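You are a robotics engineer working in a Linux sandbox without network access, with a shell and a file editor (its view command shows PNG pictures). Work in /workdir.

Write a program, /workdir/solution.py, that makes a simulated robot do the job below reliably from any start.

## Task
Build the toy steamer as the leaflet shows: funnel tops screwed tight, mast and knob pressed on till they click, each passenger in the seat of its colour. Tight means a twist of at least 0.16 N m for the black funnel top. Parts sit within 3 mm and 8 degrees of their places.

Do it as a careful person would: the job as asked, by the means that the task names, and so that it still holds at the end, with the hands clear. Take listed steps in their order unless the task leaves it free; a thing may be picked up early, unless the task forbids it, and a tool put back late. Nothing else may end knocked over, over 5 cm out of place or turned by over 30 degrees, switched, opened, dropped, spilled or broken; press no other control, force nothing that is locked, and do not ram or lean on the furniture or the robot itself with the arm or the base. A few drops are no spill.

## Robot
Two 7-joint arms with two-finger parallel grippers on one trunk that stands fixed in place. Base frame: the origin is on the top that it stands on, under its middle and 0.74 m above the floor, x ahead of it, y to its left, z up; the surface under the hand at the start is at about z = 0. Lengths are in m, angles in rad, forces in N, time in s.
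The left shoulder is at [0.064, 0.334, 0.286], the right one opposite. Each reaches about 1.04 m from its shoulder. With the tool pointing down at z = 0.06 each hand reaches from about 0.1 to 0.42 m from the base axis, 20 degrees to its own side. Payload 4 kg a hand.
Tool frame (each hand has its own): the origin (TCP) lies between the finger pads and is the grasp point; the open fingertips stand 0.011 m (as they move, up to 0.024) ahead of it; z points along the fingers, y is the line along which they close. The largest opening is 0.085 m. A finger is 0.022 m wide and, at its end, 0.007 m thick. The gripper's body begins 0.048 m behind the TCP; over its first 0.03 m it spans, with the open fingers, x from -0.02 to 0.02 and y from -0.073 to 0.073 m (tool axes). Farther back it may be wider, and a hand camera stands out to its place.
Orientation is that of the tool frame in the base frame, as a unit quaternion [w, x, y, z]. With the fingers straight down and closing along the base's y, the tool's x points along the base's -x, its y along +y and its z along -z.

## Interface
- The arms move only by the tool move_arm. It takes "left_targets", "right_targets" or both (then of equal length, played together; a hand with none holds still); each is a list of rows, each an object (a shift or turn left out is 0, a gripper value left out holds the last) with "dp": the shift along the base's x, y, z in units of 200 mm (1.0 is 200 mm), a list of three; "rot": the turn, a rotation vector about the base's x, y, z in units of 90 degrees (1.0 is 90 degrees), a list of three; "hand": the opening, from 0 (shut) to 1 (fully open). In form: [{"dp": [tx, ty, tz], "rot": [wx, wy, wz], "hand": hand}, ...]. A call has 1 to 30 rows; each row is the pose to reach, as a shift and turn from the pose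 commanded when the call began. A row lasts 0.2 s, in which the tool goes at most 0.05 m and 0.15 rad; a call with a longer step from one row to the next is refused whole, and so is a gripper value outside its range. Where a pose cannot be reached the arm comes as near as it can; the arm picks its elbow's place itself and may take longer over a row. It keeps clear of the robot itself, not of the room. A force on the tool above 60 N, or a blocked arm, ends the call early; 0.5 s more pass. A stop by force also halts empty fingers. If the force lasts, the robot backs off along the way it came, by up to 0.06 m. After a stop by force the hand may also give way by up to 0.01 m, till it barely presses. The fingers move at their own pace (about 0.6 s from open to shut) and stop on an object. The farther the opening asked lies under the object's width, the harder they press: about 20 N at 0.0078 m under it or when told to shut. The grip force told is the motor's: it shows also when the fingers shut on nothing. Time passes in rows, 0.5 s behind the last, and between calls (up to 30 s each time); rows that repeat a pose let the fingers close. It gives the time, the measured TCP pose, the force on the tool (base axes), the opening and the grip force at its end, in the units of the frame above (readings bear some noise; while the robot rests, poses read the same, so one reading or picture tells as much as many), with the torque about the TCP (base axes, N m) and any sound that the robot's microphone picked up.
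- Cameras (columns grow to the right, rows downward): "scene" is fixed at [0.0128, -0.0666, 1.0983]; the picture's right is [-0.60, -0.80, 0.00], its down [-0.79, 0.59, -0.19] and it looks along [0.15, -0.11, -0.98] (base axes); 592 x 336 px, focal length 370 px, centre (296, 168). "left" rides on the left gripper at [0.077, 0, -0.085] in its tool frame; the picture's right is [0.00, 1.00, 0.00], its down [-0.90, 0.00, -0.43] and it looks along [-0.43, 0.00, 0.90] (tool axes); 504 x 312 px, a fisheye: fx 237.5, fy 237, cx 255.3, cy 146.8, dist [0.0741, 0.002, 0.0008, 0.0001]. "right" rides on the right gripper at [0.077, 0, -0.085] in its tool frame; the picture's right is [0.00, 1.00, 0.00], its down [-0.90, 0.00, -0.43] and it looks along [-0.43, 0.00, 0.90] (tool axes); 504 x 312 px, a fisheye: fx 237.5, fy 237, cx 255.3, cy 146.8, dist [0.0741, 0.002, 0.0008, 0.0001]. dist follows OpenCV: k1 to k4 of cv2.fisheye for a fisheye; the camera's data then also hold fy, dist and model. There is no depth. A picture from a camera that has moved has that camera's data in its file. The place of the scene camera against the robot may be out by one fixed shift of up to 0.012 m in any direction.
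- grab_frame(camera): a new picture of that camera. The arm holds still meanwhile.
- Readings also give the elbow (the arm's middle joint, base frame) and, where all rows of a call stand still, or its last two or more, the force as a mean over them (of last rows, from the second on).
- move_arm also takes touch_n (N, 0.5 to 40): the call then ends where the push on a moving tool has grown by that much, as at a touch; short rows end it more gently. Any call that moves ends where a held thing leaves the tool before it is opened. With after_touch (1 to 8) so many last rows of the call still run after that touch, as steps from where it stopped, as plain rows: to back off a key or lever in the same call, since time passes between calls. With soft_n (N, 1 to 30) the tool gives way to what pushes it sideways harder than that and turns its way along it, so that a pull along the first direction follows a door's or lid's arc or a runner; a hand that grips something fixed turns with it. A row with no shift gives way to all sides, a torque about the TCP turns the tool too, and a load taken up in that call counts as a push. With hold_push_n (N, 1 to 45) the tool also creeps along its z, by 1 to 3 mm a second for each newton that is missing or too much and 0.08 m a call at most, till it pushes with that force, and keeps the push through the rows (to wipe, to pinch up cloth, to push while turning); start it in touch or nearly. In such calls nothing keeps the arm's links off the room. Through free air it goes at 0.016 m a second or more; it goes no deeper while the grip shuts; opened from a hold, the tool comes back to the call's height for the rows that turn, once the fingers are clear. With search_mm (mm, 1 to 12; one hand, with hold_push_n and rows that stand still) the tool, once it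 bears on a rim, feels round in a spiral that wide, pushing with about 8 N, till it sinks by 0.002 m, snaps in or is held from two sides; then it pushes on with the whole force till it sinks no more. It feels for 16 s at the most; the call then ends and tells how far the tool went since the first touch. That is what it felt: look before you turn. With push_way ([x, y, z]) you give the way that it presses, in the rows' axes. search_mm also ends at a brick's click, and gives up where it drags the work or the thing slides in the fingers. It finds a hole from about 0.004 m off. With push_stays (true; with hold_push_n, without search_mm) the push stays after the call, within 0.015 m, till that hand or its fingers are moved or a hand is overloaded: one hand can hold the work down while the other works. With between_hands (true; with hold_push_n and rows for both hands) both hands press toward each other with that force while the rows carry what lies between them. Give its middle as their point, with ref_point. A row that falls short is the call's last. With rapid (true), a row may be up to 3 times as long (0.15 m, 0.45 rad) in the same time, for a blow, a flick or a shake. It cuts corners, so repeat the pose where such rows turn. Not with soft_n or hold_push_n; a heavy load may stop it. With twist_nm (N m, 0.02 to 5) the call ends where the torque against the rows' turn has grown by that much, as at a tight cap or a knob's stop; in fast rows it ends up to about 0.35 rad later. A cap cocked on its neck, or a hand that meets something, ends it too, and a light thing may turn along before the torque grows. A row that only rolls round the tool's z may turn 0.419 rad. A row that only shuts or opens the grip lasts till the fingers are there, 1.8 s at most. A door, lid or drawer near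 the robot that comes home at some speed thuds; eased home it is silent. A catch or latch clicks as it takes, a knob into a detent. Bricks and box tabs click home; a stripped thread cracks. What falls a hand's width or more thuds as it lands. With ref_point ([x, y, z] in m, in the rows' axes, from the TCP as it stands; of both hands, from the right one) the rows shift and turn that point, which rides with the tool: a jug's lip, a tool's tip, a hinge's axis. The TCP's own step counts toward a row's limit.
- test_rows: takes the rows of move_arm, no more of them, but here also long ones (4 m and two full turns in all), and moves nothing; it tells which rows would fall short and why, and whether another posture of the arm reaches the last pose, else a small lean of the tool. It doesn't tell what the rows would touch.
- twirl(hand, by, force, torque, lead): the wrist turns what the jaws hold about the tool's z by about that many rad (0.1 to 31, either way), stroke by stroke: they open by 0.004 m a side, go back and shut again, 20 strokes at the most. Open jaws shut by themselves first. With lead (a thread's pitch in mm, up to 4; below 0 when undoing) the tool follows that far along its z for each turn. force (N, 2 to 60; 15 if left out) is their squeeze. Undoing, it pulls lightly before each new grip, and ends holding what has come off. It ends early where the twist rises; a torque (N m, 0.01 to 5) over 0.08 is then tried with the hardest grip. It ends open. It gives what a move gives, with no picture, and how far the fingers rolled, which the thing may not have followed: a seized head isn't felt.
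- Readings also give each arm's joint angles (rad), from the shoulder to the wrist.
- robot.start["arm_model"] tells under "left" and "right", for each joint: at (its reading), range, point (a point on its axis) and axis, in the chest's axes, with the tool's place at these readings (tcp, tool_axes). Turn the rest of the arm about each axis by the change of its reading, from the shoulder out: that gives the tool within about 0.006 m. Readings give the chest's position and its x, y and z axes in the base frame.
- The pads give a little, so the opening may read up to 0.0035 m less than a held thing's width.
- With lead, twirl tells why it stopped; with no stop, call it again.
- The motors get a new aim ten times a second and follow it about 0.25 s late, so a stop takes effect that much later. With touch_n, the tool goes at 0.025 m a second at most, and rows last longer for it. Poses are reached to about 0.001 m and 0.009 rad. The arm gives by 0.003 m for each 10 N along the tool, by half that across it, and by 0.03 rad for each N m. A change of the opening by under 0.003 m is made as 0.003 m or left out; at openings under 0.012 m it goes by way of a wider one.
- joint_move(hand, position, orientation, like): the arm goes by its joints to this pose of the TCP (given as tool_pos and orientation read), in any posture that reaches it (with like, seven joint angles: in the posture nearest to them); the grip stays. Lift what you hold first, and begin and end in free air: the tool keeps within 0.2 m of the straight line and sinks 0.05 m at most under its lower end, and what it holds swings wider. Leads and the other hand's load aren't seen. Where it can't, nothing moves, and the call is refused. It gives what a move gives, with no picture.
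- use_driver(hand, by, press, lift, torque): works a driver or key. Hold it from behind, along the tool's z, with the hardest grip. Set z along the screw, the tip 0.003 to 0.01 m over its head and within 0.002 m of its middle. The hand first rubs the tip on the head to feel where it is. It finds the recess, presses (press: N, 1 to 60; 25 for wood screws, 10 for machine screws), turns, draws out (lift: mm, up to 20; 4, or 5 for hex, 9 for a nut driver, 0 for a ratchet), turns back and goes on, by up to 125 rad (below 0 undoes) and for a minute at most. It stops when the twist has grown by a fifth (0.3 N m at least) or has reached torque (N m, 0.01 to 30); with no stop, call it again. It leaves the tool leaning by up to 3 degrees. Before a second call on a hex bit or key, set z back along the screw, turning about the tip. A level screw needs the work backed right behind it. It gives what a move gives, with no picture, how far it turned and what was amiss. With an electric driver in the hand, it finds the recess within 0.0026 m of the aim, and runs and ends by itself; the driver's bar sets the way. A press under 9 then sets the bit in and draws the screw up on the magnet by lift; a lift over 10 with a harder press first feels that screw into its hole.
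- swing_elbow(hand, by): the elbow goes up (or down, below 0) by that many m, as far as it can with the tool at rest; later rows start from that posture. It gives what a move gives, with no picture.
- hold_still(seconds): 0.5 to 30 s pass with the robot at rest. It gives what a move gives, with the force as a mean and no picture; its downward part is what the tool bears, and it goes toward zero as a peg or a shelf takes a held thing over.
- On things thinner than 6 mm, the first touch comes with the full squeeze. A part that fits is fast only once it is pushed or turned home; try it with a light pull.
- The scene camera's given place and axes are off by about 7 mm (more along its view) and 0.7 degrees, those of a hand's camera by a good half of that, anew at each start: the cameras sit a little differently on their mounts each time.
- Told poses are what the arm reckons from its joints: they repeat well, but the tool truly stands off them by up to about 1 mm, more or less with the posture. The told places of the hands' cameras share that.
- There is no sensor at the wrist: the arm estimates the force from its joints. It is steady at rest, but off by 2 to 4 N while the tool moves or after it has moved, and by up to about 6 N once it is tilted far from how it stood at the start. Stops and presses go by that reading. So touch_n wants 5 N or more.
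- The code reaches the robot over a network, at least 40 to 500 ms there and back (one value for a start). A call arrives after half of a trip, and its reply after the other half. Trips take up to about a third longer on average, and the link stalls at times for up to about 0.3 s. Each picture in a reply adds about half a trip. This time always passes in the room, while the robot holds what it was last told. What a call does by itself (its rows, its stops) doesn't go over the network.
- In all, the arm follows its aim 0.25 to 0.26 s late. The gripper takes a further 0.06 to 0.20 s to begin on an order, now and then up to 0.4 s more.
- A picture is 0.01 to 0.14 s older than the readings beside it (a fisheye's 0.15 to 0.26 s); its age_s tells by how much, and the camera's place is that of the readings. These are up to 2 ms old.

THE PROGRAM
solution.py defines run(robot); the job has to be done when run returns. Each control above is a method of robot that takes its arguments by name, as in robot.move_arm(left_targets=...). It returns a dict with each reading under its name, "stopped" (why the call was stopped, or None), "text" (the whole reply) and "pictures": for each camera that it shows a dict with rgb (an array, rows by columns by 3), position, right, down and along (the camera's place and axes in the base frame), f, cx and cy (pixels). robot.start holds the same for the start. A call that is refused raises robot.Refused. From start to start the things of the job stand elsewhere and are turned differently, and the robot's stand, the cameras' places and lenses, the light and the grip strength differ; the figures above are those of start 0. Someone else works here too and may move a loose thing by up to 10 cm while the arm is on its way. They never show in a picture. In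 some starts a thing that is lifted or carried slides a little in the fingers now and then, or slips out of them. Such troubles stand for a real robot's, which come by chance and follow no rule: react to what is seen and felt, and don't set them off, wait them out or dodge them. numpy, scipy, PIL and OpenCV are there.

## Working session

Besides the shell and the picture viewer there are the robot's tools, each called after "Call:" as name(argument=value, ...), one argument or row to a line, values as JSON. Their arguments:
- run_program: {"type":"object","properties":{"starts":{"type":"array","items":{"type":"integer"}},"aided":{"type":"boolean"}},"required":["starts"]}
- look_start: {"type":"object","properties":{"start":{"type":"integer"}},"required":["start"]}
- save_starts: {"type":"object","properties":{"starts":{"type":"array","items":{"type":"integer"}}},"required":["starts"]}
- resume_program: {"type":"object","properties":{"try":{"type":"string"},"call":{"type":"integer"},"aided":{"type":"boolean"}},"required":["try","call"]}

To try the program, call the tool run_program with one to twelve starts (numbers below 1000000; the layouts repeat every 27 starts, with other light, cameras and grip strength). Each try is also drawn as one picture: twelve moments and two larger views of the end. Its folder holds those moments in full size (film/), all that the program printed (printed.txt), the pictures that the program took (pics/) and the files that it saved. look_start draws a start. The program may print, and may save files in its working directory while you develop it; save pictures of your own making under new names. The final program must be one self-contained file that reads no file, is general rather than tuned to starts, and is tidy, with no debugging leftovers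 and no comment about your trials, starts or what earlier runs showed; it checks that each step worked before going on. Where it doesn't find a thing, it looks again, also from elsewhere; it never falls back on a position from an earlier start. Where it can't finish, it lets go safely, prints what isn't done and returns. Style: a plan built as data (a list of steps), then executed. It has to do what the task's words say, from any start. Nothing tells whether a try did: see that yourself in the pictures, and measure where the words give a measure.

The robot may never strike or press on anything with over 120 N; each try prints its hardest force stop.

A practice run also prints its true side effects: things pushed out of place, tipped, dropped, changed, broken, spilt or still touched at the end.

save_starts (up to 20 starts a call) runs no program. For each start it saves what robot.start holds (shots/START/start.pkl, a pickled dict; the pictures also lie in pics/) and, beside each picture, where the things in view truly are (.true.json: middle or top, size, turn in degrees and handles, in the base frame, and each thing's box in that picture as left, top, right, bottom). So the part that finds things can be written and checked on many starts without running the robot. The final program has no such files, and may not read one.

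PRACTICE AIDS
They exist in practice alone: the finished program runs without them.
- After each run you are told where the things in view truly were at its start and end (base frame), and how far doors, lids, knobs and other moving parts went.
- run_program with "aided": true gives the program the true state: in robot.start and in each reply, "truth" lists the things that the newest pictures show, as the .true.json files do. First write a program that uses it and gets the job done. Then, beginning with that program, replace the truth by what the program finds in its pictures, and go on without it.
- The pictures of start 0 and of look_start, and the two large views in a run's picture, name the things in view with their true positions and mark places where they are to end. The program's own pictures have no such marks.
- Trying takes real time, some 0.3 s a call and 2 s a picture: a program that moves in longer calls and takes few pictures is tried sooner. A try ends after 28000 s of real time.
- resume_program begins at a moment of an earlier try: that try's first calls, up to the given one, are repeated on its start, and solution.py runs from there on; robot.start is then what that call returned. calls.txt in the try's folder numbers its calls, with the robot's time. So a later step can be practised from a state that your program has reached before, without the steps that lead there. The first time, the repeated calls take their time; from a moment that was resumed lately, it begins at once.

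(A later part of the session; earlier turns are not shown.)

```bash
cd /workdir; grep -E "==|hull|red funnel|saloon|wheelhouse|blue peg" tab.txt | sed 's/\[0.0[0-9]*, 0.0[0-9]*, 0.0[0-9]*\] //; s/\[0.35, 0.115, 0.138\]//; s/\[0.12, 0.054, 0.03\]//' | awk '/==/{printf "\n%s\n",$0; next}{printf "%s;",$0}' | sed 's/  */ /g'; grep -v == tab.txt | sed 's/\[.*//' | sort | uniq -c
```

```text
== start 0 [0.4519, -0.0833, 0.3624] [0.4492, -0.6036, 0.284] [ 0.0128 -0.0666 1.0983] 237.5 237.5
 blue peg passenger [0.23, -0.567, 0.03] -90.0 0 ; red funnel [0.225, 0.195, 0.022] -90.0 0 ; red funnel [0.225, 0.267, 0.022] -90.0 0 ; tall wheelhouse [0.452, -0.423, 0.032] -90.0 0 ; toy steamer hull [0.307, -0.154, 0.069] -89.0 0 ; white saloon block [0.455, 0.195, 0.02] -90.0 0 ;
== start 1 [0.4527, -0.0804, 0.3088] [0.4225, -0.4635, 0.2994] [-0.0102 0.0692 1.0594] 237.5 237.5
 blue peg passenger [0.23, -0.567, 0.03] -90.0 0 ; red funnel [0.128, 0.247, 0.017] -127.0 0 ; red funnel [0.225, 0.195, 0.022] -90.0 0 ; tall wheelhouse [0.452, -0.423, 0.032] -90.0 0 ; toy steamer hull [0.313, -0.164, 0.069] -93.0 0 ; white saloon block [0.455, 0.195, 0.02] -90.0 0 ;
== start 2 [0.543, -0.0149, 0.2965] [0.4113, -0.4733, 0.3625] [-4.0000e-04 -3.5400e-02 1.0653e+00] 237.5 237.5
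 blue peg passenger [0.23, -0.567, 0.03] -90.0 0 ; red funnel [0.125, 0.235, 0.017] 137.0 0 ; red funnel [0.225, 0.195, 0.022] -90.0 0 ; tall wheelhouse [0.452, -0.423, 0.032] -90.0 0 ; toy steamer hull [0.3, -0.15, 0.069] -90.0 0 ; white saloon block [0.455, 0.195, 0.02] -90.0 0 ;
== start 3 [0.4595, -0.0129, 0.3628] [0.4369, -0.6128, 0.2902] [ 0.0547 -0.0483 1.0885] 237.5 237.5
 blue peg passenger [0.23, -0.617, 0.03] -90.0 0 ; red funnel [0.099, 0.221, 0.017] -153.0 0 ; red funnel [0.225, 0.145, 0.022] -90.0 0 ; tall wheelhouse [0.452, -0.473, 0.032] -90.0 0 ; toy steamer hull [0.3, -0.2, 0.069] -90.0 0 ; white saloon block [0.455, 0.145, 0.02] -90.0 0 ;
== start 4 [0.5431, -0.0005, 0.2902] [0.4498, -0.6118, 0.2766] [ 0.0055 -0.0243 1.0747] 237.5 237.5
 blue peg passenger [0.23, -0.567, 0.03] -90.0 0 ; red funnel [0.124, 0.227, 0.017] -44.0 0 ; red funnel [0.225, 0.195, 0.022] -90.0 0 ; tall wheelhouse [0.452, -0.423, 0.032] -90.0 0 ; toy steamer hull [0.314, -0.165, 0.069] -93.0 0 ; white saloon block [0.455, 0.195, 0.02] -90.0 0 ;
== start 5 [0.4587, -0.0315, 0.3632] [0.3856, -0.4944, 0.3486] [-0.0674 0.0317 1.0744] 237.5 237.5
 blue peg passenger [0.23, -0.517, 0.03] -90.0 0 ; red funnel [0.153, 0.358, 0.017] 180.0 0 ; red funnel [0.225, 0.245, 0.022] -90.0 0 ; tall wheelhouse [0.452, -0.373, 0.032] -90.0 0 ; toy steamer hull [0.3, -0.1, 0.069] -90.0 0 ; white saloon block [0.455, 0.245, 0.02] -90.0 0 ;
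== start 6 [0.4571, -0.0484, 0.3626] [0.4357, -0.6038, 0.2838] [ 0.0556 -0.0603 1.1013] 237.5 237.5
 blue peg passenger [0.23, -0.567, 0.03] -90.0 0 ; red funnel [0.099, 0.238, 0.017] -56.0 0 ; red funnel [0.225, 0.195, 0.022] -90.0 0 ; tall wheelhouse [0.452, -0.423, 0.032] -90.0 0 ; toy steamer hull [0.3, -0.15, 0.069] -90.0 0 ; white saloon block [0.455, 0.195, 0.02] -90.0 0 ;
== start 7 [0.46, -0.0033, 0.3622] [0.4608, -0.5102, 0.3347] [-0.3365 -0.7075 1.1599] 237.5 237.5
 blue peg passenger [0.23, -0.517, 0.03] -90.0 0 ; red funnel [0.211, 0.346, 0.022] 78.0 0 ; red funnel [0.225, 0.245, 0.022] -90.0 0 ; tall wheelhouse [0.452, -0.373, 0.032] -90.0 0 ; toy steamer hull [0.3, -0.1, 0.069] -90.0 0 ; white saloon block [0.455, 0.245, 0.02] -90.0 0 ;
== start 8 [0.4596, -0.0049, 0.3624] [0.3911, -0.5512, 0.3523] [-0.1036 -0.0196 1.0454] 237.5 237.5
 blue peg passenger [0.23, -0.567, 0.03] -90.0 0 ; red funnel [0.072, 0.225, 0.017] -118.0 0 ; red funnel [0.199, 0.265, 0.022] -7.0 0 ; tall wheelhouse [0.452, -0.423, 0.032] -90.0 0 ; toy steamer hull [0.306, -0.165, 0.069] -88.0 0 ; white saloon block [0.455, 0.195, 0.02] -90.0 0 ;
== start 9 [0.4597, -0.0196, 0.3632] [0.4256, -0.6207, 0.31] [-0.0659 0.0203 1.0642] 237.5 237.5
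 blue peg passenger [0.23, -0.567, 0.03] -90.0 0 ; red funnel [0.002, 0.228, 0.017] 72.0 0 ; red funnel [0.225, 0.267, 0.022] -90.0 0 ; tall wheelhouse [0.452, -0.423, 0.032] -90.0 0 ; toy steamer hull [0.31, -0.165, 0.069] -87.0 0 ; white saloon block [0.455, 0.195, 0.02] -90.0 0 ;
== start 10 [0.4597, -0.0153, 0.3628] [0.4388, -0.5887, 0.3302] [-0.0264 -0.0187 1.0829] 237.5 237.5
 blue peg passenger [0.23, -0.567, 0.03] -90.0 0 ; red funnel [0.026, 0.191, 0.017] -72.0 0 ; red funnel [0.225, 0.195, 0.022] -90.0 0 ; tall wheelhouse [0.452, -0.423, 0.032] -90.0 0 ; toy steamer hull [0.3, -0.15, 0.069] -90.0 0 ; white saloon block [0.455, 0.195, 0.02] -90.0 0 ;
== start 11 [0.4598, -0.0081, 0.3626] [0.4429, -0.6089, 0.2698] [-0.0243 -0.0707 1.0891] 237.5 237.5
 blue peg passenger [0.23, -0.567, 0.03] -90.0 0 ; red funnel [0.135, 0.202, 0.017] -19.0 0 ; red funnel [0.204, 0.283, 0.022] -13.0 0 ; tall wheelhouse [0.452, -0.423, 0.032] -90.0 0 ; toy steamer hull [0.307, -0.155, 0.069] -88.0 0 ; white saloon block [0.455, 0.195, 0.02] -90.0 0 ;
== start 12 [0.4583, -0.0362, 0.3626] [0.4419, -0.4707, 0.3028] [-0.453 -0.987 0.86 ] 237.5 237.5
 blue peg passenger [0.23, -0.567, 0.03] -90.0 0 ; red funnel [0.21, 0.26, 0.022] -116.0 0 ; red funnel [0.225, 0.195, 0.022] -90.0 0 ; tall wheelhouse [0.452, -0.423, 0.032] -90.0 0 ; toy steamer hull [0.3, -0.15, 0.069] -90.0 0 ; white saloon block [0.455, 0.195, 0.02] -90.0 0 ;
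== start 13 [0.4588, -0.0274, 0.363] [0.4223, -0.6227, 0.2707] [-0.0362 0.0405 1.0607] 237.5 237.5
 blue peg passenger [0.23, -0.567, 0.03] -90.0 0 ; red funnel [0.205, 0.278, 0.022] -87.0 0 ; red funnel [0.225, 0.195, 0.022] -90.0 0 ; tall wheelhouse [0.452, -0.423, 0.032] -90.0 0 ; toy steamer hull [0.313, -0.161, 0.069] -92.0 0 ; white saloon block [0.455, 0.195, 0.02] -90.0 0 ;
== start 14 [0.4545, -0.07, 0.3631] [0.4371, -0.6125, 0.2701] [ 0.0279 -0.0545 1.1053] 237.5 237.5
 blue peg passenger [0.23, -0.567, 0.03] -90.0 0 ; red funnel [0.2, 0.29, 0.022] -34.0 0 ; red funnel [0.225, 0.195, 0.022] -90.0 0 ; tall wheelhouse [0.452, -0.423, 0.032] -90.0 0 ; toy steamer hull [0.3, -0.15, 0.069] -90.0 0 ; white saloon block [0.455, 0.195, 0.02] -90.0 0 ;
== start 15 [0.4527, -0.0796, 0.3244] [0.4458, -0.4897, 0.2543] [0.0218 0.0302 1.0845] 237.5 237.5
 blue peg passenger [0.23, -0.567, 0.03] -90.0 0 ; red funnel [0.2, 0.289, 0.022] -113.0 0 ; red funnel [0.225, 0.195, 0.022] -90.0 0 ; tall wheelhouse [0.452, -0.423, 0.032] -90.0 0 ; toy steamer hull [0.31, -0.163, 0.069] -90.0 0 ; white saloon block [0.455, 0.195, 0.02] -90.0 0 ;
== start 16 [0.4595, -0.0269, 0.363] [0.4133, -0.568, 0.2923] [-0.0834 -1.1682 0.9289] 237.5 237.5
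 blue peg passenger [0.23, -0.567, 0.03] -90.0 0 ; red funnel [0.225, 0.195, 0.022] -90.0 0 ; red funnel [0.225, 0.267, 0.022] -90.0 0 ; tall wheelhouse [0.452, -0.423, 0.032] -90.0 0 ; toy steamer hull [0.3, -0.15, 0.069] -90.0 0 ; white saloon block [0.455, 0.195, 0.02] -90.0 0 ;
== start 17 [0.4571, -0.0502, 0.3632] [0.4867, -0.5111, 0.2961] [-0.1084 -0.902 1.1593] 237.5 237.5
 blue peg passenger [0.23, -0.567, 0.03] -90.0 0 ; red funnel [0.126, 0.269, 0.017] 18.0 0 ; red funnel [0.225, 0.195, 0.022] -90.0 0 ; tall wheelhouse [0.452, -0.423, 0.032] -90.0 0 ; toy steamer hull [0.308, -0.154, 0.069] -90.0 0 ; white saloon block [0.455, 0.195, 0.02] -90.0 0 ;
== start 18 [0.4532, -0.0795, 0.2968] [0.4246, -0.6217, 0.2854] [ 0.0432 -0.1449 1.0967] 237.5 237.5
 blue peg passenger [0.23, -0.617, 0.03] -90.0 0 ; red funnel [0.083, 0.151, 0.017] -74.0 0 ; red funnel [0.225, 0.217, 0.022] -90.0 0 ; tall wheelhouse [0.452, -0.473, 0.032] -90.0 0 ; toy steamer hull [0.3, -0.2, 0.069] -90.0 0 ; white saloon block [0.455, 0.145, 0.02] -90.0 0 ;
== start 19 [0.46, -0.0052, 0.3629] [0.4132, -0.5148, 0.2911] [-0.0085 0.1003 1.0718] 237.5 237.5
 blue peg passenger [0.23, -0.567, 0.03] -90.0 0 ; red funnel [0.15, 0.308, 0.017] -70.0 0 ; red funnel [0.225, 0.195, 0.022] -90.0 0 ; tall wheelhouse [0.452, -0.423, 0.032] -90.0 0 ; toy steamer hull [0.309, -0.177, 0.069] -90.0 0 ; white saloon block [0.455, 0.195, 0.02] -90.0 0 ;
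== start 20 [0.4585, -0.0295, 0.3635] [0.4899, -0.5307, 0.2677] [-0.4451 -1.1784 1.3222] 237.5 237.5
 blue peg passenger [0.23, -0.567, 0.03] -90.0 0 ; red funnel [0.071, 0.22, 0.017] -157.0 0 ; red funnel [0.225, 0.195, 0.022] -90.0 0 ; tall wheelhouse [0.452, -0.423, 0.032] -90.0 0 ; toy steamer hull [0.3, -0.15, 0.069] -90.0 0 ; white saloon block [0.455, 0.195, 0.02] -90.0 0 ;
== start 21 [0.5435, -0.0083, 0.2957] [0.4416, -0.4884, 0.3313] [ 0.0254 -0.0492 1.0742] 237.5 237.5
 blue peg passenger [0.23, -0.567, 0.03] -90.0 0 ; red funnel [0.032, 0.196, 0.017] -121.0 0 ; red funnel [0.225, 0.195, 0.022] -90.0 0 ; tall wheelhouse [0.452, -0.423, 0.032] -90.0 0 ; toy steamer hull [0.313, -0.177, 0.069] -92.0 0 ; white saloon block [0.455, 0.195, 0.02] -90.0 0 ;
== start 22 [0.5389, -0.0685, 0.3283] [0.4049, -0.4787, 0.3091] [-0.3781 -1.4501 1.0143] 237.5 237.5
 blue peg passenger [0.23, -0.567, 0.03] -90.0 0 ; red funnel [0.213, 0.294, 0.022] -148.0 0 ; red funnel [0.225, 0.195, 0.022] -90.0 0 ; tall wheelhouse [0.452, -0.423, 0.032] -90.0 0 ; toy steamer hull [0.3, -0.15, 0.069] -90.0 0 ; white saloon block [0.455, 0.195, 0.02] -90.0 0 ;
== start 23 [0.4541, -0.0733, 0.3632] [0.4028, -0.5801, 0.3601] [ 0.0473 -0.0977 1.1236] 237.5 237.5
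 blue peg passenger [0.23, -0.517, 0.03] -90.0 0 ; red funnel [0.225, 0.245, 0.022] -90.0 0 ; red funnel [0.225, 0.317, 0.022] -90.0 0 ; tall wheelhouse [0.452, -0.373, 0.032] -90.0 0 ; toy steamer hull [0.3, -0.1, 0.069] -90.0 0 ; white saloon block [0.455, 0.245, 0.02] -90.0 0 ;
== start 24 [0.4595, -0.0157, 0.3628] [0.3586, -0.4524, 0.3514] [-0.0816 0.2599 0.9353] 237.5 237.5
 blue peg passenger [0.23, -0.617, 0.03] -90.0 0 ; red funnel [0.225, 0.145, 0.022] -90.0 0 ; red funnel [0.225, 0.217, 0.022] -90.0 0 ; tall wheelhouse [0.452, -0.473, 0.032] -90.0 0 ; toy steamer hull [0.306, -0.212, 0.069] -91.0 0 ; white saloon block [0.455, 0.145, 0.02] -90.0 0 ;
== start 25 [0.4594, -0.0118, 0.3624] [0.4611, -0.5947, 0.2532] [-0.0316 -0.0677 1.0832] 237.5 237.5
 blue peg passenger [0.23, -0.567, 0.03] -90.0 0 ; red funnel [0.225, 0.195, 0.022] -90.0 0 ; red funnel [0.225, 0.267, 0.022] -90.0 0 ; tall wheelhouse [0.452, -0.423, 0.032] -90.0 0 ; toy steamer hull [0.3, -0.15, 0.069] -90.0 0 ; white saloon block [0.455, 0.195, 0.02] -90.0 0 ;
== start 26 [0.4533, -0.0768, 0.3631] [0.4582, -0.4762, 0.2565] [-0.153 -0.4808 1.3601] 237.5 237.5
 blue peg passenger [0.23, -0.567, 0.03] -90.0 0 ; red funnel [0.225, 0.195, 0.022] -90.0 0 ; red funnel [0.225, 0.267, 0.022] -90.0 0 ; tall wheelhouse [0.452, -0.423, 0.032] -90.0 0 ; toy steamer hull [0.3, -0.15, 0.069] -90.0 0 ; white saloon block [0.455, 0.195, 0.02] -90.0 0 ;
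== start 27 [0.4542, -0.074, 0.3566] [0.4094, -0.6107, 0.2935] [-0.0902 -0.0335 1.0511] 237.5 237.5
 blue peg passenger [0.23, -0.567, 0.03] -90.0 0 ; red funnel [0.225, 0.195, 0.022] -90.0 0 ; red funnel [0.225, 0.267, 0.022] -90.0 0 ; tall wheelhouse [0.452, -0.423, 0.032] -90.0 0 ; toy steamer hull [0.307, -0.154, 0.069] -89.0 0 ; white saloon block [0.455, 0.195, 0.02] -90.0 0 ;
== start 28 [0.4598, -0.0008, 0.3628] [0.4506, -0.5234, 0.2566] [-0.0069 0.1135 1.0483] 237.5 237.5
 blue peg passenger [0.23, -0.567, 0.03] -90.0 0 ; red funnel [0.128, 0.247, 0.017] -127.0 0 ; red funnel [0.225, 0.195, 0.022] -90.0 0 ; tall wheelhouse [0.452, -0.423, 0.032] -90.0 0 ; toy steamer hull [0.313, -0.164, 0.069] -93.0 0 ; white saloon block [0.455, 0.195, 0.02] -90.0 0 ;
== start 29 [0.4582, -0.0393, 0.3627] [0.4092, -0.4749, 0.281] [-0.0509 0.02 1.0577] 237.5 237.5
 blue peg passenger [0.23, -0.567, 0.03] -90.0 0 ; red funnel [0.125, 0.235, 0.017] 137.0 0 ; red funnel [0.225, 0.195, 0.022] -90.0 0 ; tall wheelhouse [0.452, -0.423, 0.032] -90.0 0 ; toy steamer hull [0.3, -0.15, 0.069] -90.0 0 ; white saloon block [0.455, 0.195, 0.02] -90.0 0 ;     30     blue peg passenger 
     30     blue upper deck 
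     30     green lookout basket 
     30     green peg passenger 
     30     low yellow cabin 
     60     orange lifeboat 
     30     purple peg passenger 
     60     red funnel 
     30     tall wheelhouse 
     30     toy steamer hull 
     60     white funnel band 
     30     white saloon block 
     30     yellow peg passenger 
```

```bash
cd /workdir; mkdir -p v; python3 -c "
import pickle,cv2,numpy as np
ims=[pickle.load(open(f'shots/{s}/start.pkl','rb'))['pictures']['scene']['rgb'] for s in range(30)]
for k in range(0,30,12):
    a=ims[k:k+12]
    while len(a)<12:a.append(a[0]*0)
    cv2.imwrite(f'v/sc{k}.png',np.vstack([np.hstack(a[i:i+3]) for i in range(0,12,3)])[:,:,::-1])
"
```

```text
(no output)
```

View /workdir/v/sc0.png

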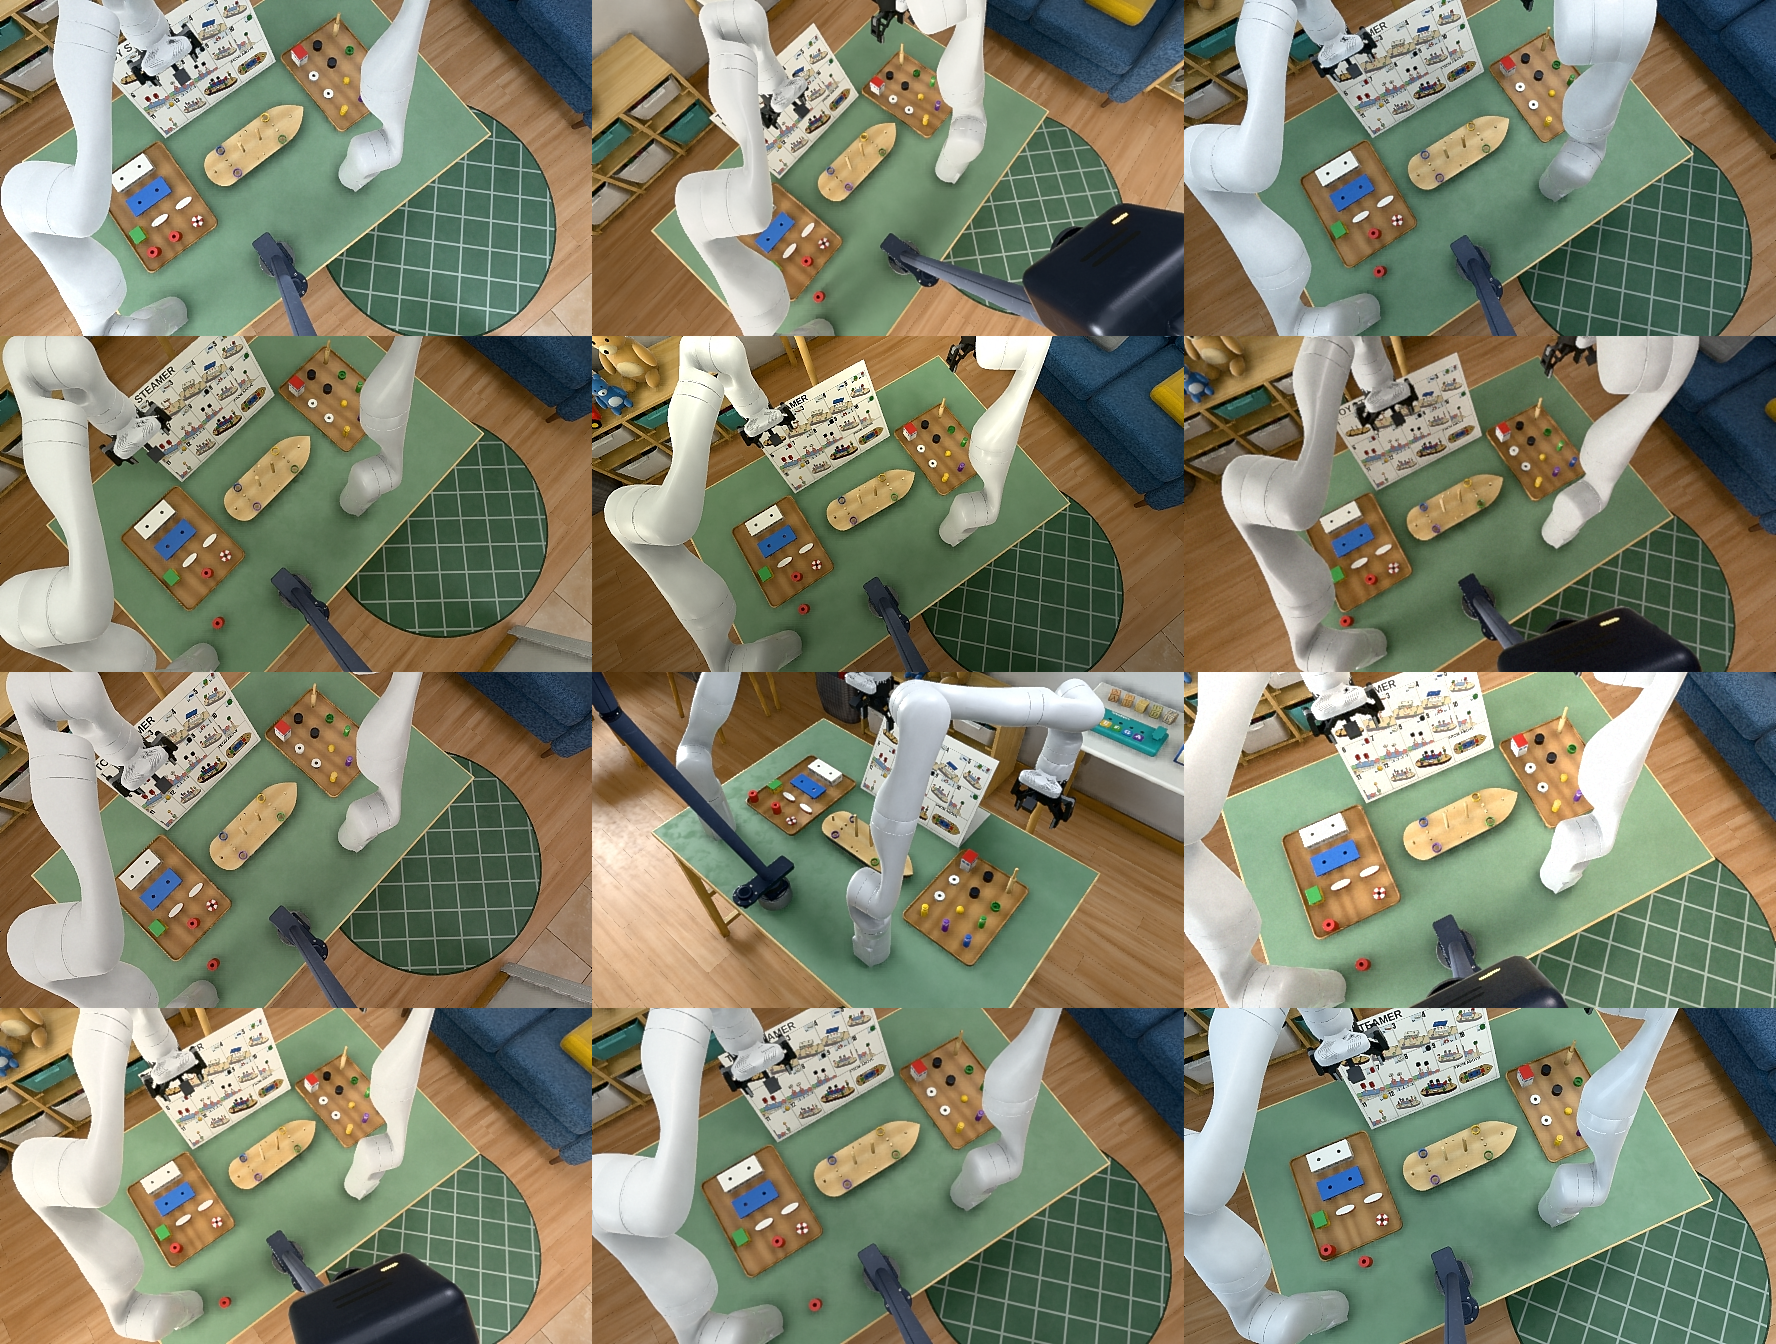

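```bash
cd /workdir; cat > cam.py <<'E'
import numpy as np, json, cv2
def load(png):
    d=json.load(open(png.replace('.png','.json')))
    for k in ('position','right','down','along','dist'):
        if k in d: d[k]=np.array(d[k],float)
    d['rgb']=cv2.imread(png)[:,:,::-1].copy()
    return d
def axes(p): return np.array([p['right'],p['down'],p['along']],float)
def project(p,X):
    c=(np.asarray(X,float)-p['position'])@axes(p).T
    if p.get('model')=='fisheye':
        r=np.hypot(c[...,0],c[...,1])+1e-12; th=np.arctan2(r,c[...,2]); k=p['dist']; t2=th*th
        s=th*(1+t2*(k[0]+t2*(k[1]+t2*(k[2]+t2*k[3]))))/r
        return np.stack([p['cx']+p['f']*s*c[...,0],p['cy']+p['fy']*s*c[...,1]],-1)
    return np.stack([p['cx']+p['f']*c[...,0]/c[...,2],p['cy']+p['f']*c[...,1]/c[...,2]],-1)
def ray(p,uv):
    uv=np.asarray(uv,float)
    x=(uv[...,0]-p['cx'])/p['f']; y=(uv[...,1]-p['cy'])/p.get('fy',p['f'])
    if p.get('model')=='fisheye':
        rd=np.hypot(x,y)+1e-12; th=rd.copy(); k=p['dist']
        for _ in range(12):
            t2=th*th; th=rd/(1+t2*(k[0]+t2*(k[1]+t2*(k[2]+t2*k[3]))))
        d=np.stack([np.sin(th)*x/rd,np.sin(th)*y/rd,np.cos(th)],-1)
    else:
        d=np.stack([x,y,np.ones_like(x)],-1); d/=np.linalg.norm(d,axis=-1,keepdims=True)
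    return d@axes(p)
def onz(p,uv,z):
    d=ray(p,uv); return p['position']+d*((z-p['position'][2])/d[...,2])[...,None]
def tri(obs):
    A=np.zeros((3,3));b=np.zeros(3)
    for p,uv in obs:
        d=ray(p,uv);M=np.eye(3)-np.outer(d,d);A+=M;b+=M@p['position']
    X=np.linalg.solve(A,b)
    return X,[np.linalg.norm(project(p,X)-uv) for p,uv in obs]
def ortho(p,o,u,v,nu,nv,res):
    a,b=np.meshgrid(np.arange(nu)*res,np.arange(nv)*res)
    X=np.asarray(o)+a[...,None]*np.asarray(u)+b[...,None]*np.asarray(v)
    uv=project(p,X).astype(np.float32)
    return cv2.remap(p['rgb'],uv[...,0],uv[...,1],cv2.INTER_CUBIC)
def save(n,im,s=1):
    if s!=1: im=cv2.resize(im,None,fx=s,fy=s,interpolation=cv2.INTER_CUBIC)
    cv2.imwrite(n,im[:,:,::-1])
E
python3 -c "
from cam import *
a=load('shots/0/pics/000_scene.png'); b=load('shots/0/pics/000_left.png');c=load('shots/0/pics/000_right.png')
print(onz(a,[165,138],0),onz(a,[274,63],0))
print(onz(b,[331,103],0),onz(b,[105,108],0))
save('v/a.png',np.vstack([b['rgb'],c['rgb']]),2.5)
print(tri([(a,[110,73]),(b,[405,262])]))
"
```

```text
[0.49434942 0.07573249 0.        ] [ 0.49439395 -0.33823476  0.        ]
[0.49219639 0.06557938 0.        ] [ 0.49503128 -0.40961877  0.        ]
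(array([0.54599684, 0.04970662, 0.33200909]), [np.float64(0.40857154326269146), np.float64(0.9407298869868695)])
```

View /workdir/v/a.png

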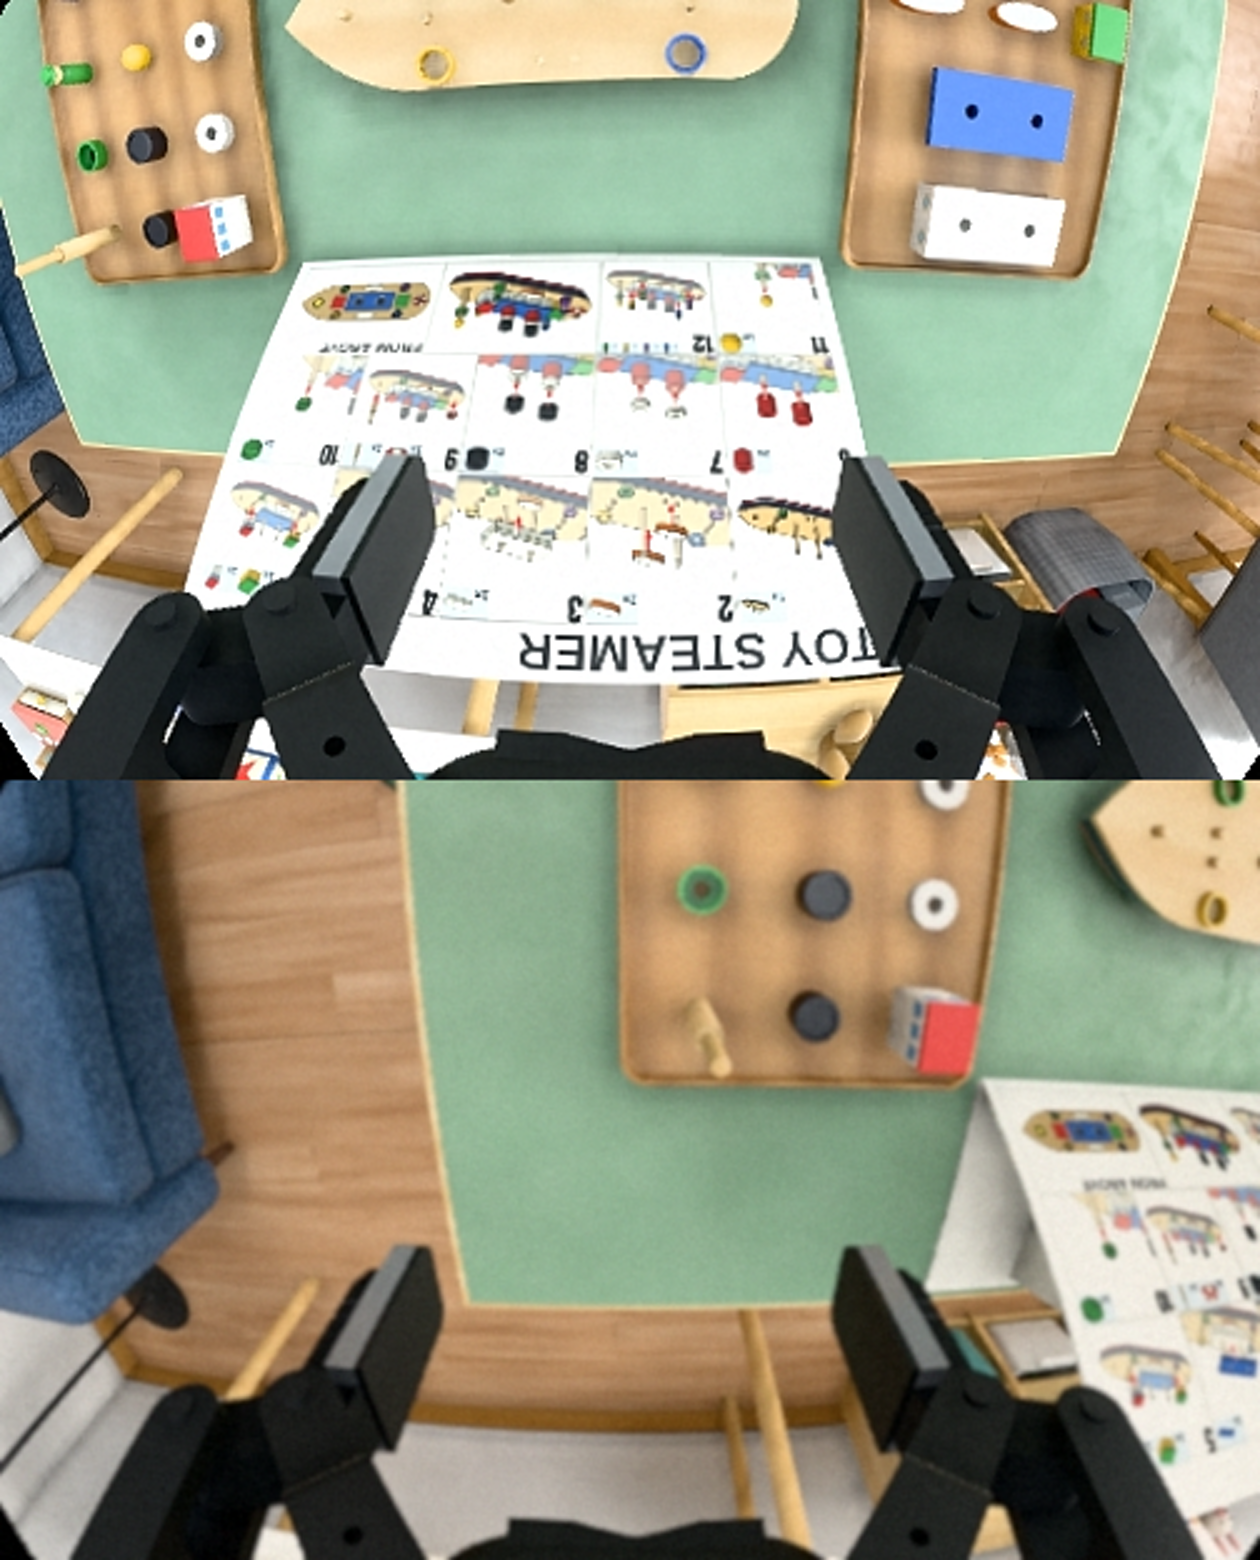

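```bash
cd /workdir; python3 -c "
from cam import *
b=load('shots/0/pics/000_left.png')
for uv,y in [((328,103),None),((346,180),None),((121,105),None),((76,232),None)]:
    print(onz(b,uv,0))
for uv,y in [((346,180),0.0605),((76,232),-0.363)]:
    d=ray(b,uv);print(b['position']+d*(y-b['position'][1])/d[1])
"
cat > lib0.py <<'E'
import numpy as np, pickle
from scipy.spatial.transform import Rotation as Rot
DOWN=Rot.from_quat([0,1,0,0])
def rq(q): return Rot.from_quat([q[1],q[2],q[3],q[0]])
def ori(yaw=0,pitch=0):
    return Rot.from_euler('z',yaw,degrees=True)*Rot.from_euler('y',-pitch,degrees=True)*DOWN
class Arm:
    def __init__(s,robot,h):
        s.r=robot;s.h=h;s.last=robot.start;s.sync(robot.start)
    def sync(s,rep):
        s.p=np.array(rep[s.h+'_tool_pos']);s.R=rq(rep[s.h+'_orientation'])
    def go(s,p,R=None,hand=None,step=0.045,**kw):
        p=np.array(p,float);R=s.R if R is None else R
        d=p-s.p;w=(R*s.R.inv()).as_rotvec()
        n=int(max(1,np.ceil(np.linalg.norm(d)/step),np.ceil(np.linalg.norm(w)/0.14)))
        rows=[dict(dp=list(d*(i+1)/n/0.2),rot=list(w*(i+1)/n/(np.pi/2))) for i in range(n)]
        if hand is not None:
            for r in rows:r['hand']=hand
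        rep=s.r.move_arm(**{s.h+'_targets':rows},**kw)
        s.p=p;s.R=R;s.last=rep
        e=np.array(rep[s.h+'_tool_pos'])-p
        print(s.h,'go',np.round(p,4),'err',np.round(e*1000,1),'F',rep[s.h+'_ft_force'],'w',rep[s.h+'_grip_width'],rep['stopped'],np.round(rep[s.h+'_joint angles'],2))
        if rep['stopped']: s.sync(rep)
        return rep
    def cam_at(s,c,R):
        return s.go(np.array(c)-R.apply([0.077,0,-0.085]),R)
E
cat lib0.py > solution.py; cat >> solution.py <<'E'
def run(robot):
    L=Arm(robot,'left');Rr=Arm(robot,'right')
    rep=L.go(L.p+[-0.05,0,0])
    print(rep['text']);print(rep.keys(),rep['pictures'].keys())
    phi=np.radians(52)
    up=np.array([np.cos(phi),0,np.sin(phi)]);n=np.array([-np.sin(phi),0,np.cos(phi)])
    R=ori(0,25)
    for s,ys in [(0.24,[0.01,-0.07,-0.15,-0.23,-0.31]),(0.155,[-0.31,-0.23,-0.15,-0.07,0.01]),(0.085,[0.01,-0.07,-0.15,-0.23,-0.31])]:
        for y in ys:
            c=np.array([0.495,y,0])+up*s+n*0.185
            if s<0.1:
                R=ori(0,10); c=np.array([0.42,y,0.215])
            L.cam_at(c,R)
            g=robot.grab_frame(camera='left')
    print(g['text'],g.keys())
E
```

```text
[0.49237775 0.05935503 0.        ]
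[6.74885937e-01 1.27771470e-01 5.55111512e-17]
[ 0.4905246  -0.36728457  0.        ]
[ 0.89467245 -0.66662445  0.        ]
[0.57960282 0.0605     0.14248582]
[ 0.62430051 -0.363       0.23315088]
```

```bash
cd /workdir; cat lib0.py > solution.py; cat >> solution.py <<'E'
def run(robot):
    L=Arm(robot,'left');Rr=Arm(robot,'right')
    rep=L.go(L.p+[-0.05,0,0])
    print(rep['text']);print(rep.keys(),rep['pictures'].keys())
    phi=np.radians(60)
    up=np.array([np.cos(phi),0,np.sin(phi)]);n=np.array([-np.sin(phi),0,np.cos(phi)])
    R=ori(0,35)
    for s,ys in [(0.25,[0.01,-0.07,-0.15,-0.23,-0.31]),(0.17,[-0.31,-0.23,-0.15,-0.07,0.01]),(0.085,[0.01,-0.07,-0.15,-0.23,-0.31])]:
        for y in ys:
            c=np.array([0.492,y,0])+up*s+n*0.16
            if s<0.1:
                R=ori(0,15); c=np.array([0.425,y,0.19])
            L.cam_at(c,R)
            g=robot.grab_frame(camera='left')
    print(g['text'],g.keys())
E
```

```text
(no output)
```

Call:
run_program(
  starts=[0],
  aided=true,
)

```text
start 0: the program ran to its end; ended at 29 s after 31 calls; force stops 0; side effects: none; picture: runs/004_start0/film.png
truly, at the start (base frame, m): toy steamer hull middle [0.307, -0.154, 0.069], turned -89.0 degrees; orange lifeboat middle [0.292, 0.207, 0.013], turned -90.0 degrees; orange lifeboat middle [0.292, 0.124, 0.013], turned -90.0 degrees; white saloon block middle [0.455, 0.195, 0.02], turned -90.0 degrees; blue upper deck middle [0.37, 0.195, 0.017], turned -90.0 degrees; tall wheelhouse middle [0.452, -0.423, 0.032], turned -90.0 degrees; low yellow cabin middle [0.292, 0.277, 0.019], turned -90.0 degrees; red funnel middle [0.225, 0.267, 0.022], turned -90.0 degrees; white funnel band middle [0.378, -0.423, 0.011], turned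 -90.0 degrees; red funnel middle [0.225, 0.195, 0.022], turned -90.0 degrees; white funnel band middle [0.304, -0.423, 0.011], turned -90.0 degrees; green lookout basket middle [0.378, -0.567, 0.013], turned -90.0 degrees; green peg passenger middle [0.304, -0.567, 0.03], turned -90.0 degrees; yellow peg passenger middle [0.23, -0.423, 0.03], turned -90.0 degrees; purple peg passenger middle [0.23, -0.495, 0.03], turned -90.0 degrees; blue peg passenger middle [0.23, -0.567, 0.03], turned -90.0 degrees
truly, at the end (base frame, m): toy steamer hull middle [0.307, -0.154, 0.069], turned -89.0 degrees; orange lifeboat middle [0.292, 0.124, 0.013], turned -90.0 degrees; white saloon block middle [0.455, 0.195, 0.02], turned -90.0 degrees; blue upper deck middle [0.37, 0.195, 0.017], turned -90.0 degrees; tall wheelhouse middle [0.452, -0.423, 0.032], turned -90.0 degrees; white funnel band middle [0.378, -0.423, 0.011], turned -90.0 degrees; red funnel middle [0.225, 0.195, 0.022], turned -90.0 degrees; white funnel band middle [0.304, -0.423, 0.011], turned -90.0 degrees; green lookout basket middle [0.378, -0.567, 0.013], turned -90.0 degrees; green peg passenger middle [0.304, -0.567, 0.03], turned -90.0 degrees; yellow peg passenger middle [0.23, -0.423, 0.03], turned -90.0 degrees; purple peg passenger middle [0.23, -0.495, 0.03], turned -90.0 degrees; blue peg passenger middle [0.23, -0.567, 0.03], turned -90.0 degrees; striped lifebuoy middle [0.225, 0.123, 0.011], turned -90.0 degrees; black funnel top middle [0.452, -0.495, 0.016], turned -90.0 degrees; black funnel top middle [0.378, -0.495, 0.016], turned -90.0 degrees
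hest position: [0.0001, -0.0001, 0.2857]
chest axes: [[1.0, 0.0, 0.0], [0.0, 1.0, 0.0], [0.0, 0.0, 1.0]]
dict_keys(['stopped', 'text', 't', 'left_tool_pos', 'left_orientation', 'left_ft_force', 'left_wrist_torque', 'left_grip_width', 'left_gripper_force', 'left_joint angles', 'left_elbow', 'right_tool_pos', 'right_orientation', 'right_ft_force', 'right_wrist_torque', 'right_grip_width', 'right_gripper_force', 'right_joint angles', 'right_elbow', "left joints allow a turn about the tool's z of", 'chest position', 'chest axes', 'truth', 'pictures']) dict_keys([])
left go [0.5903 0.01   0.271 ] err [0.1 0.  0.6] F [1.1, -0.6, 0.6] w 0.0853 None [0.9  0.48 0.25 1.55 0.42 0.69 2.18]
left go [ 0.5903 -0.07    0.271 ] err [ 0.3 -0.2 -0.2] F [1.6, -1.4, -0.6] w 0.0853 None [0.97 0.6  0.22 1.32 0.42 0.83 2.1 ]
left go [ 0.5903 -0.15    0.271 ] err [ 0.1 -0.6  0.4] F [1.7, -0.2, 0.5] w 0.0853 None [1.04 0.76 0.22 1.03 0.38 1.   2.09]
left go [ 0.5903 -0.23    0.271 ] err [ 0.3  0.4 -0.6] F [0.3, -0.2, 0.0] w 0.0853 None [1.06 0.97 0.2  0.6  0.35 1.24 2.11]
left go [ 0.5903 -0.31    0.271 ] err [-0.4 38.8 -0.2] F [1.5, 0.1, 0.4] w 0.0853 None [1.04 1.22 0.22 0.04 0.3  1.54 2.18]
left go [ 0.5503 -0.31    0.2018] err [-0.5 38.9  0. ] F [1.2, -1.2, -1.1] w 0.0853 None [1.16 1.05 0.24 0.66 0.35 1.15 1.98]
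left go [ 0.5503 -0.23    0.2018] err [-0.5 38.6 -1.7] F [2.3, -1.2, 1.3] w 0.0853 None [1.15 0.84 0.25 1.1  0.41 0.9  1.93]
left go [ 0.5503 -0.15    0.2018] err [-0.3 38.7 -1.2] F [2.0, -2.9, 0.4] w 0.0853 None [1.13 0.7  0.3  1.42 0.44 0.71 1.93]
left go [ 0.5503 -0.07    0.2018] err [-0.8 38.4 -1.3] F [2.1, -1.6, -1.3] w 0.0853 None [1.07 0.57 0.32 1.66 0.51 0.56 1.93]
left go [0.5503 0.01   0.2018] err [-0.5 37.8 -0.9] F [0.4, -2.8, 0.0] w 0.0853 None [1.   0.47 0.37 1.86 0.55 0.41 1.98]
left go [0.5214 0.01   0.1278] err [-0.8 37.2 -1.2] F [0.8, 1.0, 1.4] w 0.0853 None [0.65 0.6  0.01 1.7  0.25 0.64 2.32]
left go [ 0.5214 -0.07    0.1278] err [-0.3 38.   0.2] F [-1.1, -0.3, -0.4] w 0.0853 None [0.78 0.69 0.03 1.5  0.23 0.76 2.23]
left go [ 0.5214 -0.15    0.1278] err [-0.7 38.5 -0.1] F [2.0, -0.9, 0.6] w 0.0853 None [0.87 0.81 0.02 1.26 0.23 0.91 2.15]
left go [ 0.5214 -0.23    0.1278] err [-1.  38.5 -0.2] F [1.1, 0.4, -0.8] w 0.0853 None [0.96 0.96 0.04 0.93 0.2  1.1  2.13]
left go [ 0.5214 -0.31    0.1278] err [-0.5 39.   0.1] F [1.5, 0.2, 0.6] w 0.0853 None [1.01 1.22 0.04 0.35 0.19 1.42 2.12]
taken dict_keys(['stopped', 'text', 'taken', 'truth', 'pictures'])
```

```bash
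cd /workdir; ls runs/004_start0 runs/004_start0/pics; head -30 runs/004_start0/printed.txt; head -8 runs/004_start0/calls.txt | cut -c1-300; cat > leaf.py <<'E'
from cam import *
import glob
fs=sorted(glob.glob('runs/004_start0/pics/*left.png'))
print(fs)
phi=np.radians(60)
up=np.array([np.cos(phi),0,np.sin(phi)])
res=0.00025
o=np.array([0.492,0.075,0])+up*0.31
nu,nv=int(0.45/res),int(0.315/res)
best=np.full((nv,nu),1e9);out=np.zeros((nv,nu,3),np.uint8)
a,b=np.meshgrid(np.arange(nu)*res,np.arange(nv)*res)
X=o+a[...,None]*np.array([0,-1,0])-b[...,None]*up
for f in fs:
    if '000_' in f: continue
    p=load(f);uv=project(p,X).astype(np.float32)
    im=cv2.remap(p['rgb'],uv[...,0],uv[...,1],cv2.INTER_CUBIC)
    d=np.linalg.norm(X-p['position'],axis=-1)
    ok=(uv[...,0]>5)&(uv[...,0]<499)&(uv[...,1]>3)&((uv[...,1]<178)|((np.abs(uv[...,0]-255)<75)&(uv[...,1]<280)))
    m=ok&(d<best);best[m]=d[m];out[m]=im[m]
save('v/leaf.png',out)
E
python3 leaf.py
```

```text
runs/004_start0:
calls.txt
film
film.png
pics
printed.txt
solution.py

runs/004_start0/pics:
000_left.json
000_left.png
000_right.json
000_right.png
000_scene.json
000_scene.png
003_left.json
003_left.png
005_left.json
005_left.png
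008_left.json
008_left.png
010_left.json
010_left.png
012_left.json
012_left.png
015_left.json
015_left.png
017_left.json
017_left.png
019_left.json
019_left.png
022_left.json
022_left.png
024_left.json
024_left.png
026_left.json
026_left.png
029_left.json
029_left.png
031_left.json
031_left.png
033_left.json
033_left.png
035_left.json
035_left.png
left go [ 0.4019 -0.0833  0.3624] err [ 0.2  0.1 -0.1] F [-0.2, -1.2, -0.3] w 0.0853 None [ 0.89  0.56  0.04  0.92 -0.02  1.66  2.28]
t: 1.0
left_tool_pos: [0.4021, -0.0832, 0.3623]
left_orientation: [0.002, 0.0, 1.0, 0.0]
left_ft_force: [-0.2, -1.2, -0.3]
left_wrist_torque: [0.3, -0.07, -0.02]
left_grip_width: 0.0853
left_gripper_force: 0.0
left_joint angles: [0.894, 0.557, 0.035, 0.923, -0.017, 1.66, 2.276]
left_elbow: [0.2031, 0.1599, 0.6431]
right_tool_pos: [0.4492, -0.6035, 0.2839]
right_orientation: [0.0, 0.0, 1.0, 0.0]
right_ft_force: [-0.2, 0.2, 0.3]
right_wrist_torque: [-0.06, -0.07, 0.0]
right_grip_width: 0.0853
right_gripper_force: 0.0
right_joint angles: [-0.37, 0.428, 0.379, 1.41, -0.159, 1.335, -2.386]
right_elbow: [0.2222, -0.3988, 0.6679]
left joints allow a turn about the tool's z of: [0.873, -5.76]
chest position: [0.0001, -0.0001, 0.2857]
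chest axes: [[1.0, 0.0, 0.0], [0.0, 1.0, 0.0], [0.0, 0.0, 1.0]]
dict_keys(['stopped', 'text', 't', 'left_tool_pos', 'left_orientation', 'left_ft_force', 'left_wrist_torque', 'left_grip_width', 'left_gripper_force', 'left_joint angles', 'left_elbow', 'right_tool_pos', 'right_orientation', 'right_ft_force', 'right_wrist_torque', 'right_grip_width', 'right_gripper_force', 'right_joint angles', 'right_elbow', "left joints allow a turn about the tool's z of", 'chest position', 'chest axes', 'truth', 'pictures']) dict_keys([])
left go [0.5903 0.01   0.271 ] err [0.1 0.  0.6] F [1.1, -0.6, 0.6] w 0.0853 None [0.9  0.48 0.25 1.55 0.42 0.69 2.18]
left go [ 0.5903 -0.07    0.271 ] err [ 0.3 -0.2 -0.2] F [1.6, -1.4, -0.6] w 0.0853 None [0.97 0.6  0.22 1.32 0.42 0.83 2.1 ]
left go [ 0.5903 -0.15    0.271 ] err [ 0.1 -0.6  0.4] F [1.7, -0.2, 0.5] w 0.0853 None [1.04 0.76 0.22 1.03 0.38 1.   2.09]
left go [ 0.5903 -0.23    0.271 ] err [ 0.3  0.4 -0.6] F [0.3, -0.2, 0.0] w 0.0853 None [1.06 0.97 0.2  0.6  0.35 1.24 2.11]
left go [ 0.5903 -0.31    0.271 ] err [-0.4 38.8 -0.2] F [1.5, 0.1, 0.4] w 0.0853 None [1.04 1.22 0.22 0.04 0.3  1.54 2.18]
left go [ 0.5503 -0.31    0.2018] err [-0.5 38.9  0. ] F [1.2, -1.2, -1.1] w 0.0853 None [1.16 1.05 0.24 0.66 0.35 1.15 1.98]
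left go [ 0.5503 -0.23    0.2018] err [-0.5 38.6 -1.7] F [2.3, -1.2, 1.3] w 0.0853 None [1.15 0.84 0.25 1.1  0.41 0.9  1.93]
left go [ 0.5503 -0.15    0.2018] err [-0.3 38.7 -1.2] F [2.0, -2.9, 0.4] w 0.0853 None [1.13 0.7  0.3  1.42 0.44 0.71 1.93]
1 1.0 s move_arm
2 2.9 s move_arm
3 3.1 s grab_frame
4 4.5 s move_arm
5 4.8 s grab_frame
6 6.0 s move_arm
7 6.2 s grab_frame
8 7.6 s move_arm
['runs/004_start0/pics/000_left.png', 'runs/004_start0/pics/003_left.png', 'runs/004_start0/pics/005_left.png', 'runs/004_start0/pics/008_left.png', 'runs/004_start0/pics/010_left.png', 'runs/004_start0/pics/012_left.png', 'runs/004_start0/pics/015_left.png', 'runs/004_start0/pics/017_left.png', 'runs/004_start0/pics/019_left.png', 'runs/004_start0/pics/022_left.png', 'runs/004_start0/pics/024_left.png', 'runs/004_start0/pics/026_left.png', 'runs/004_start0/pics/029_left.png', 'runs/004_start0/pics/031_left.png', 'runs/004_start0/pics/033_left.png', 'runs/004_start0/pics/035_left.png']
```

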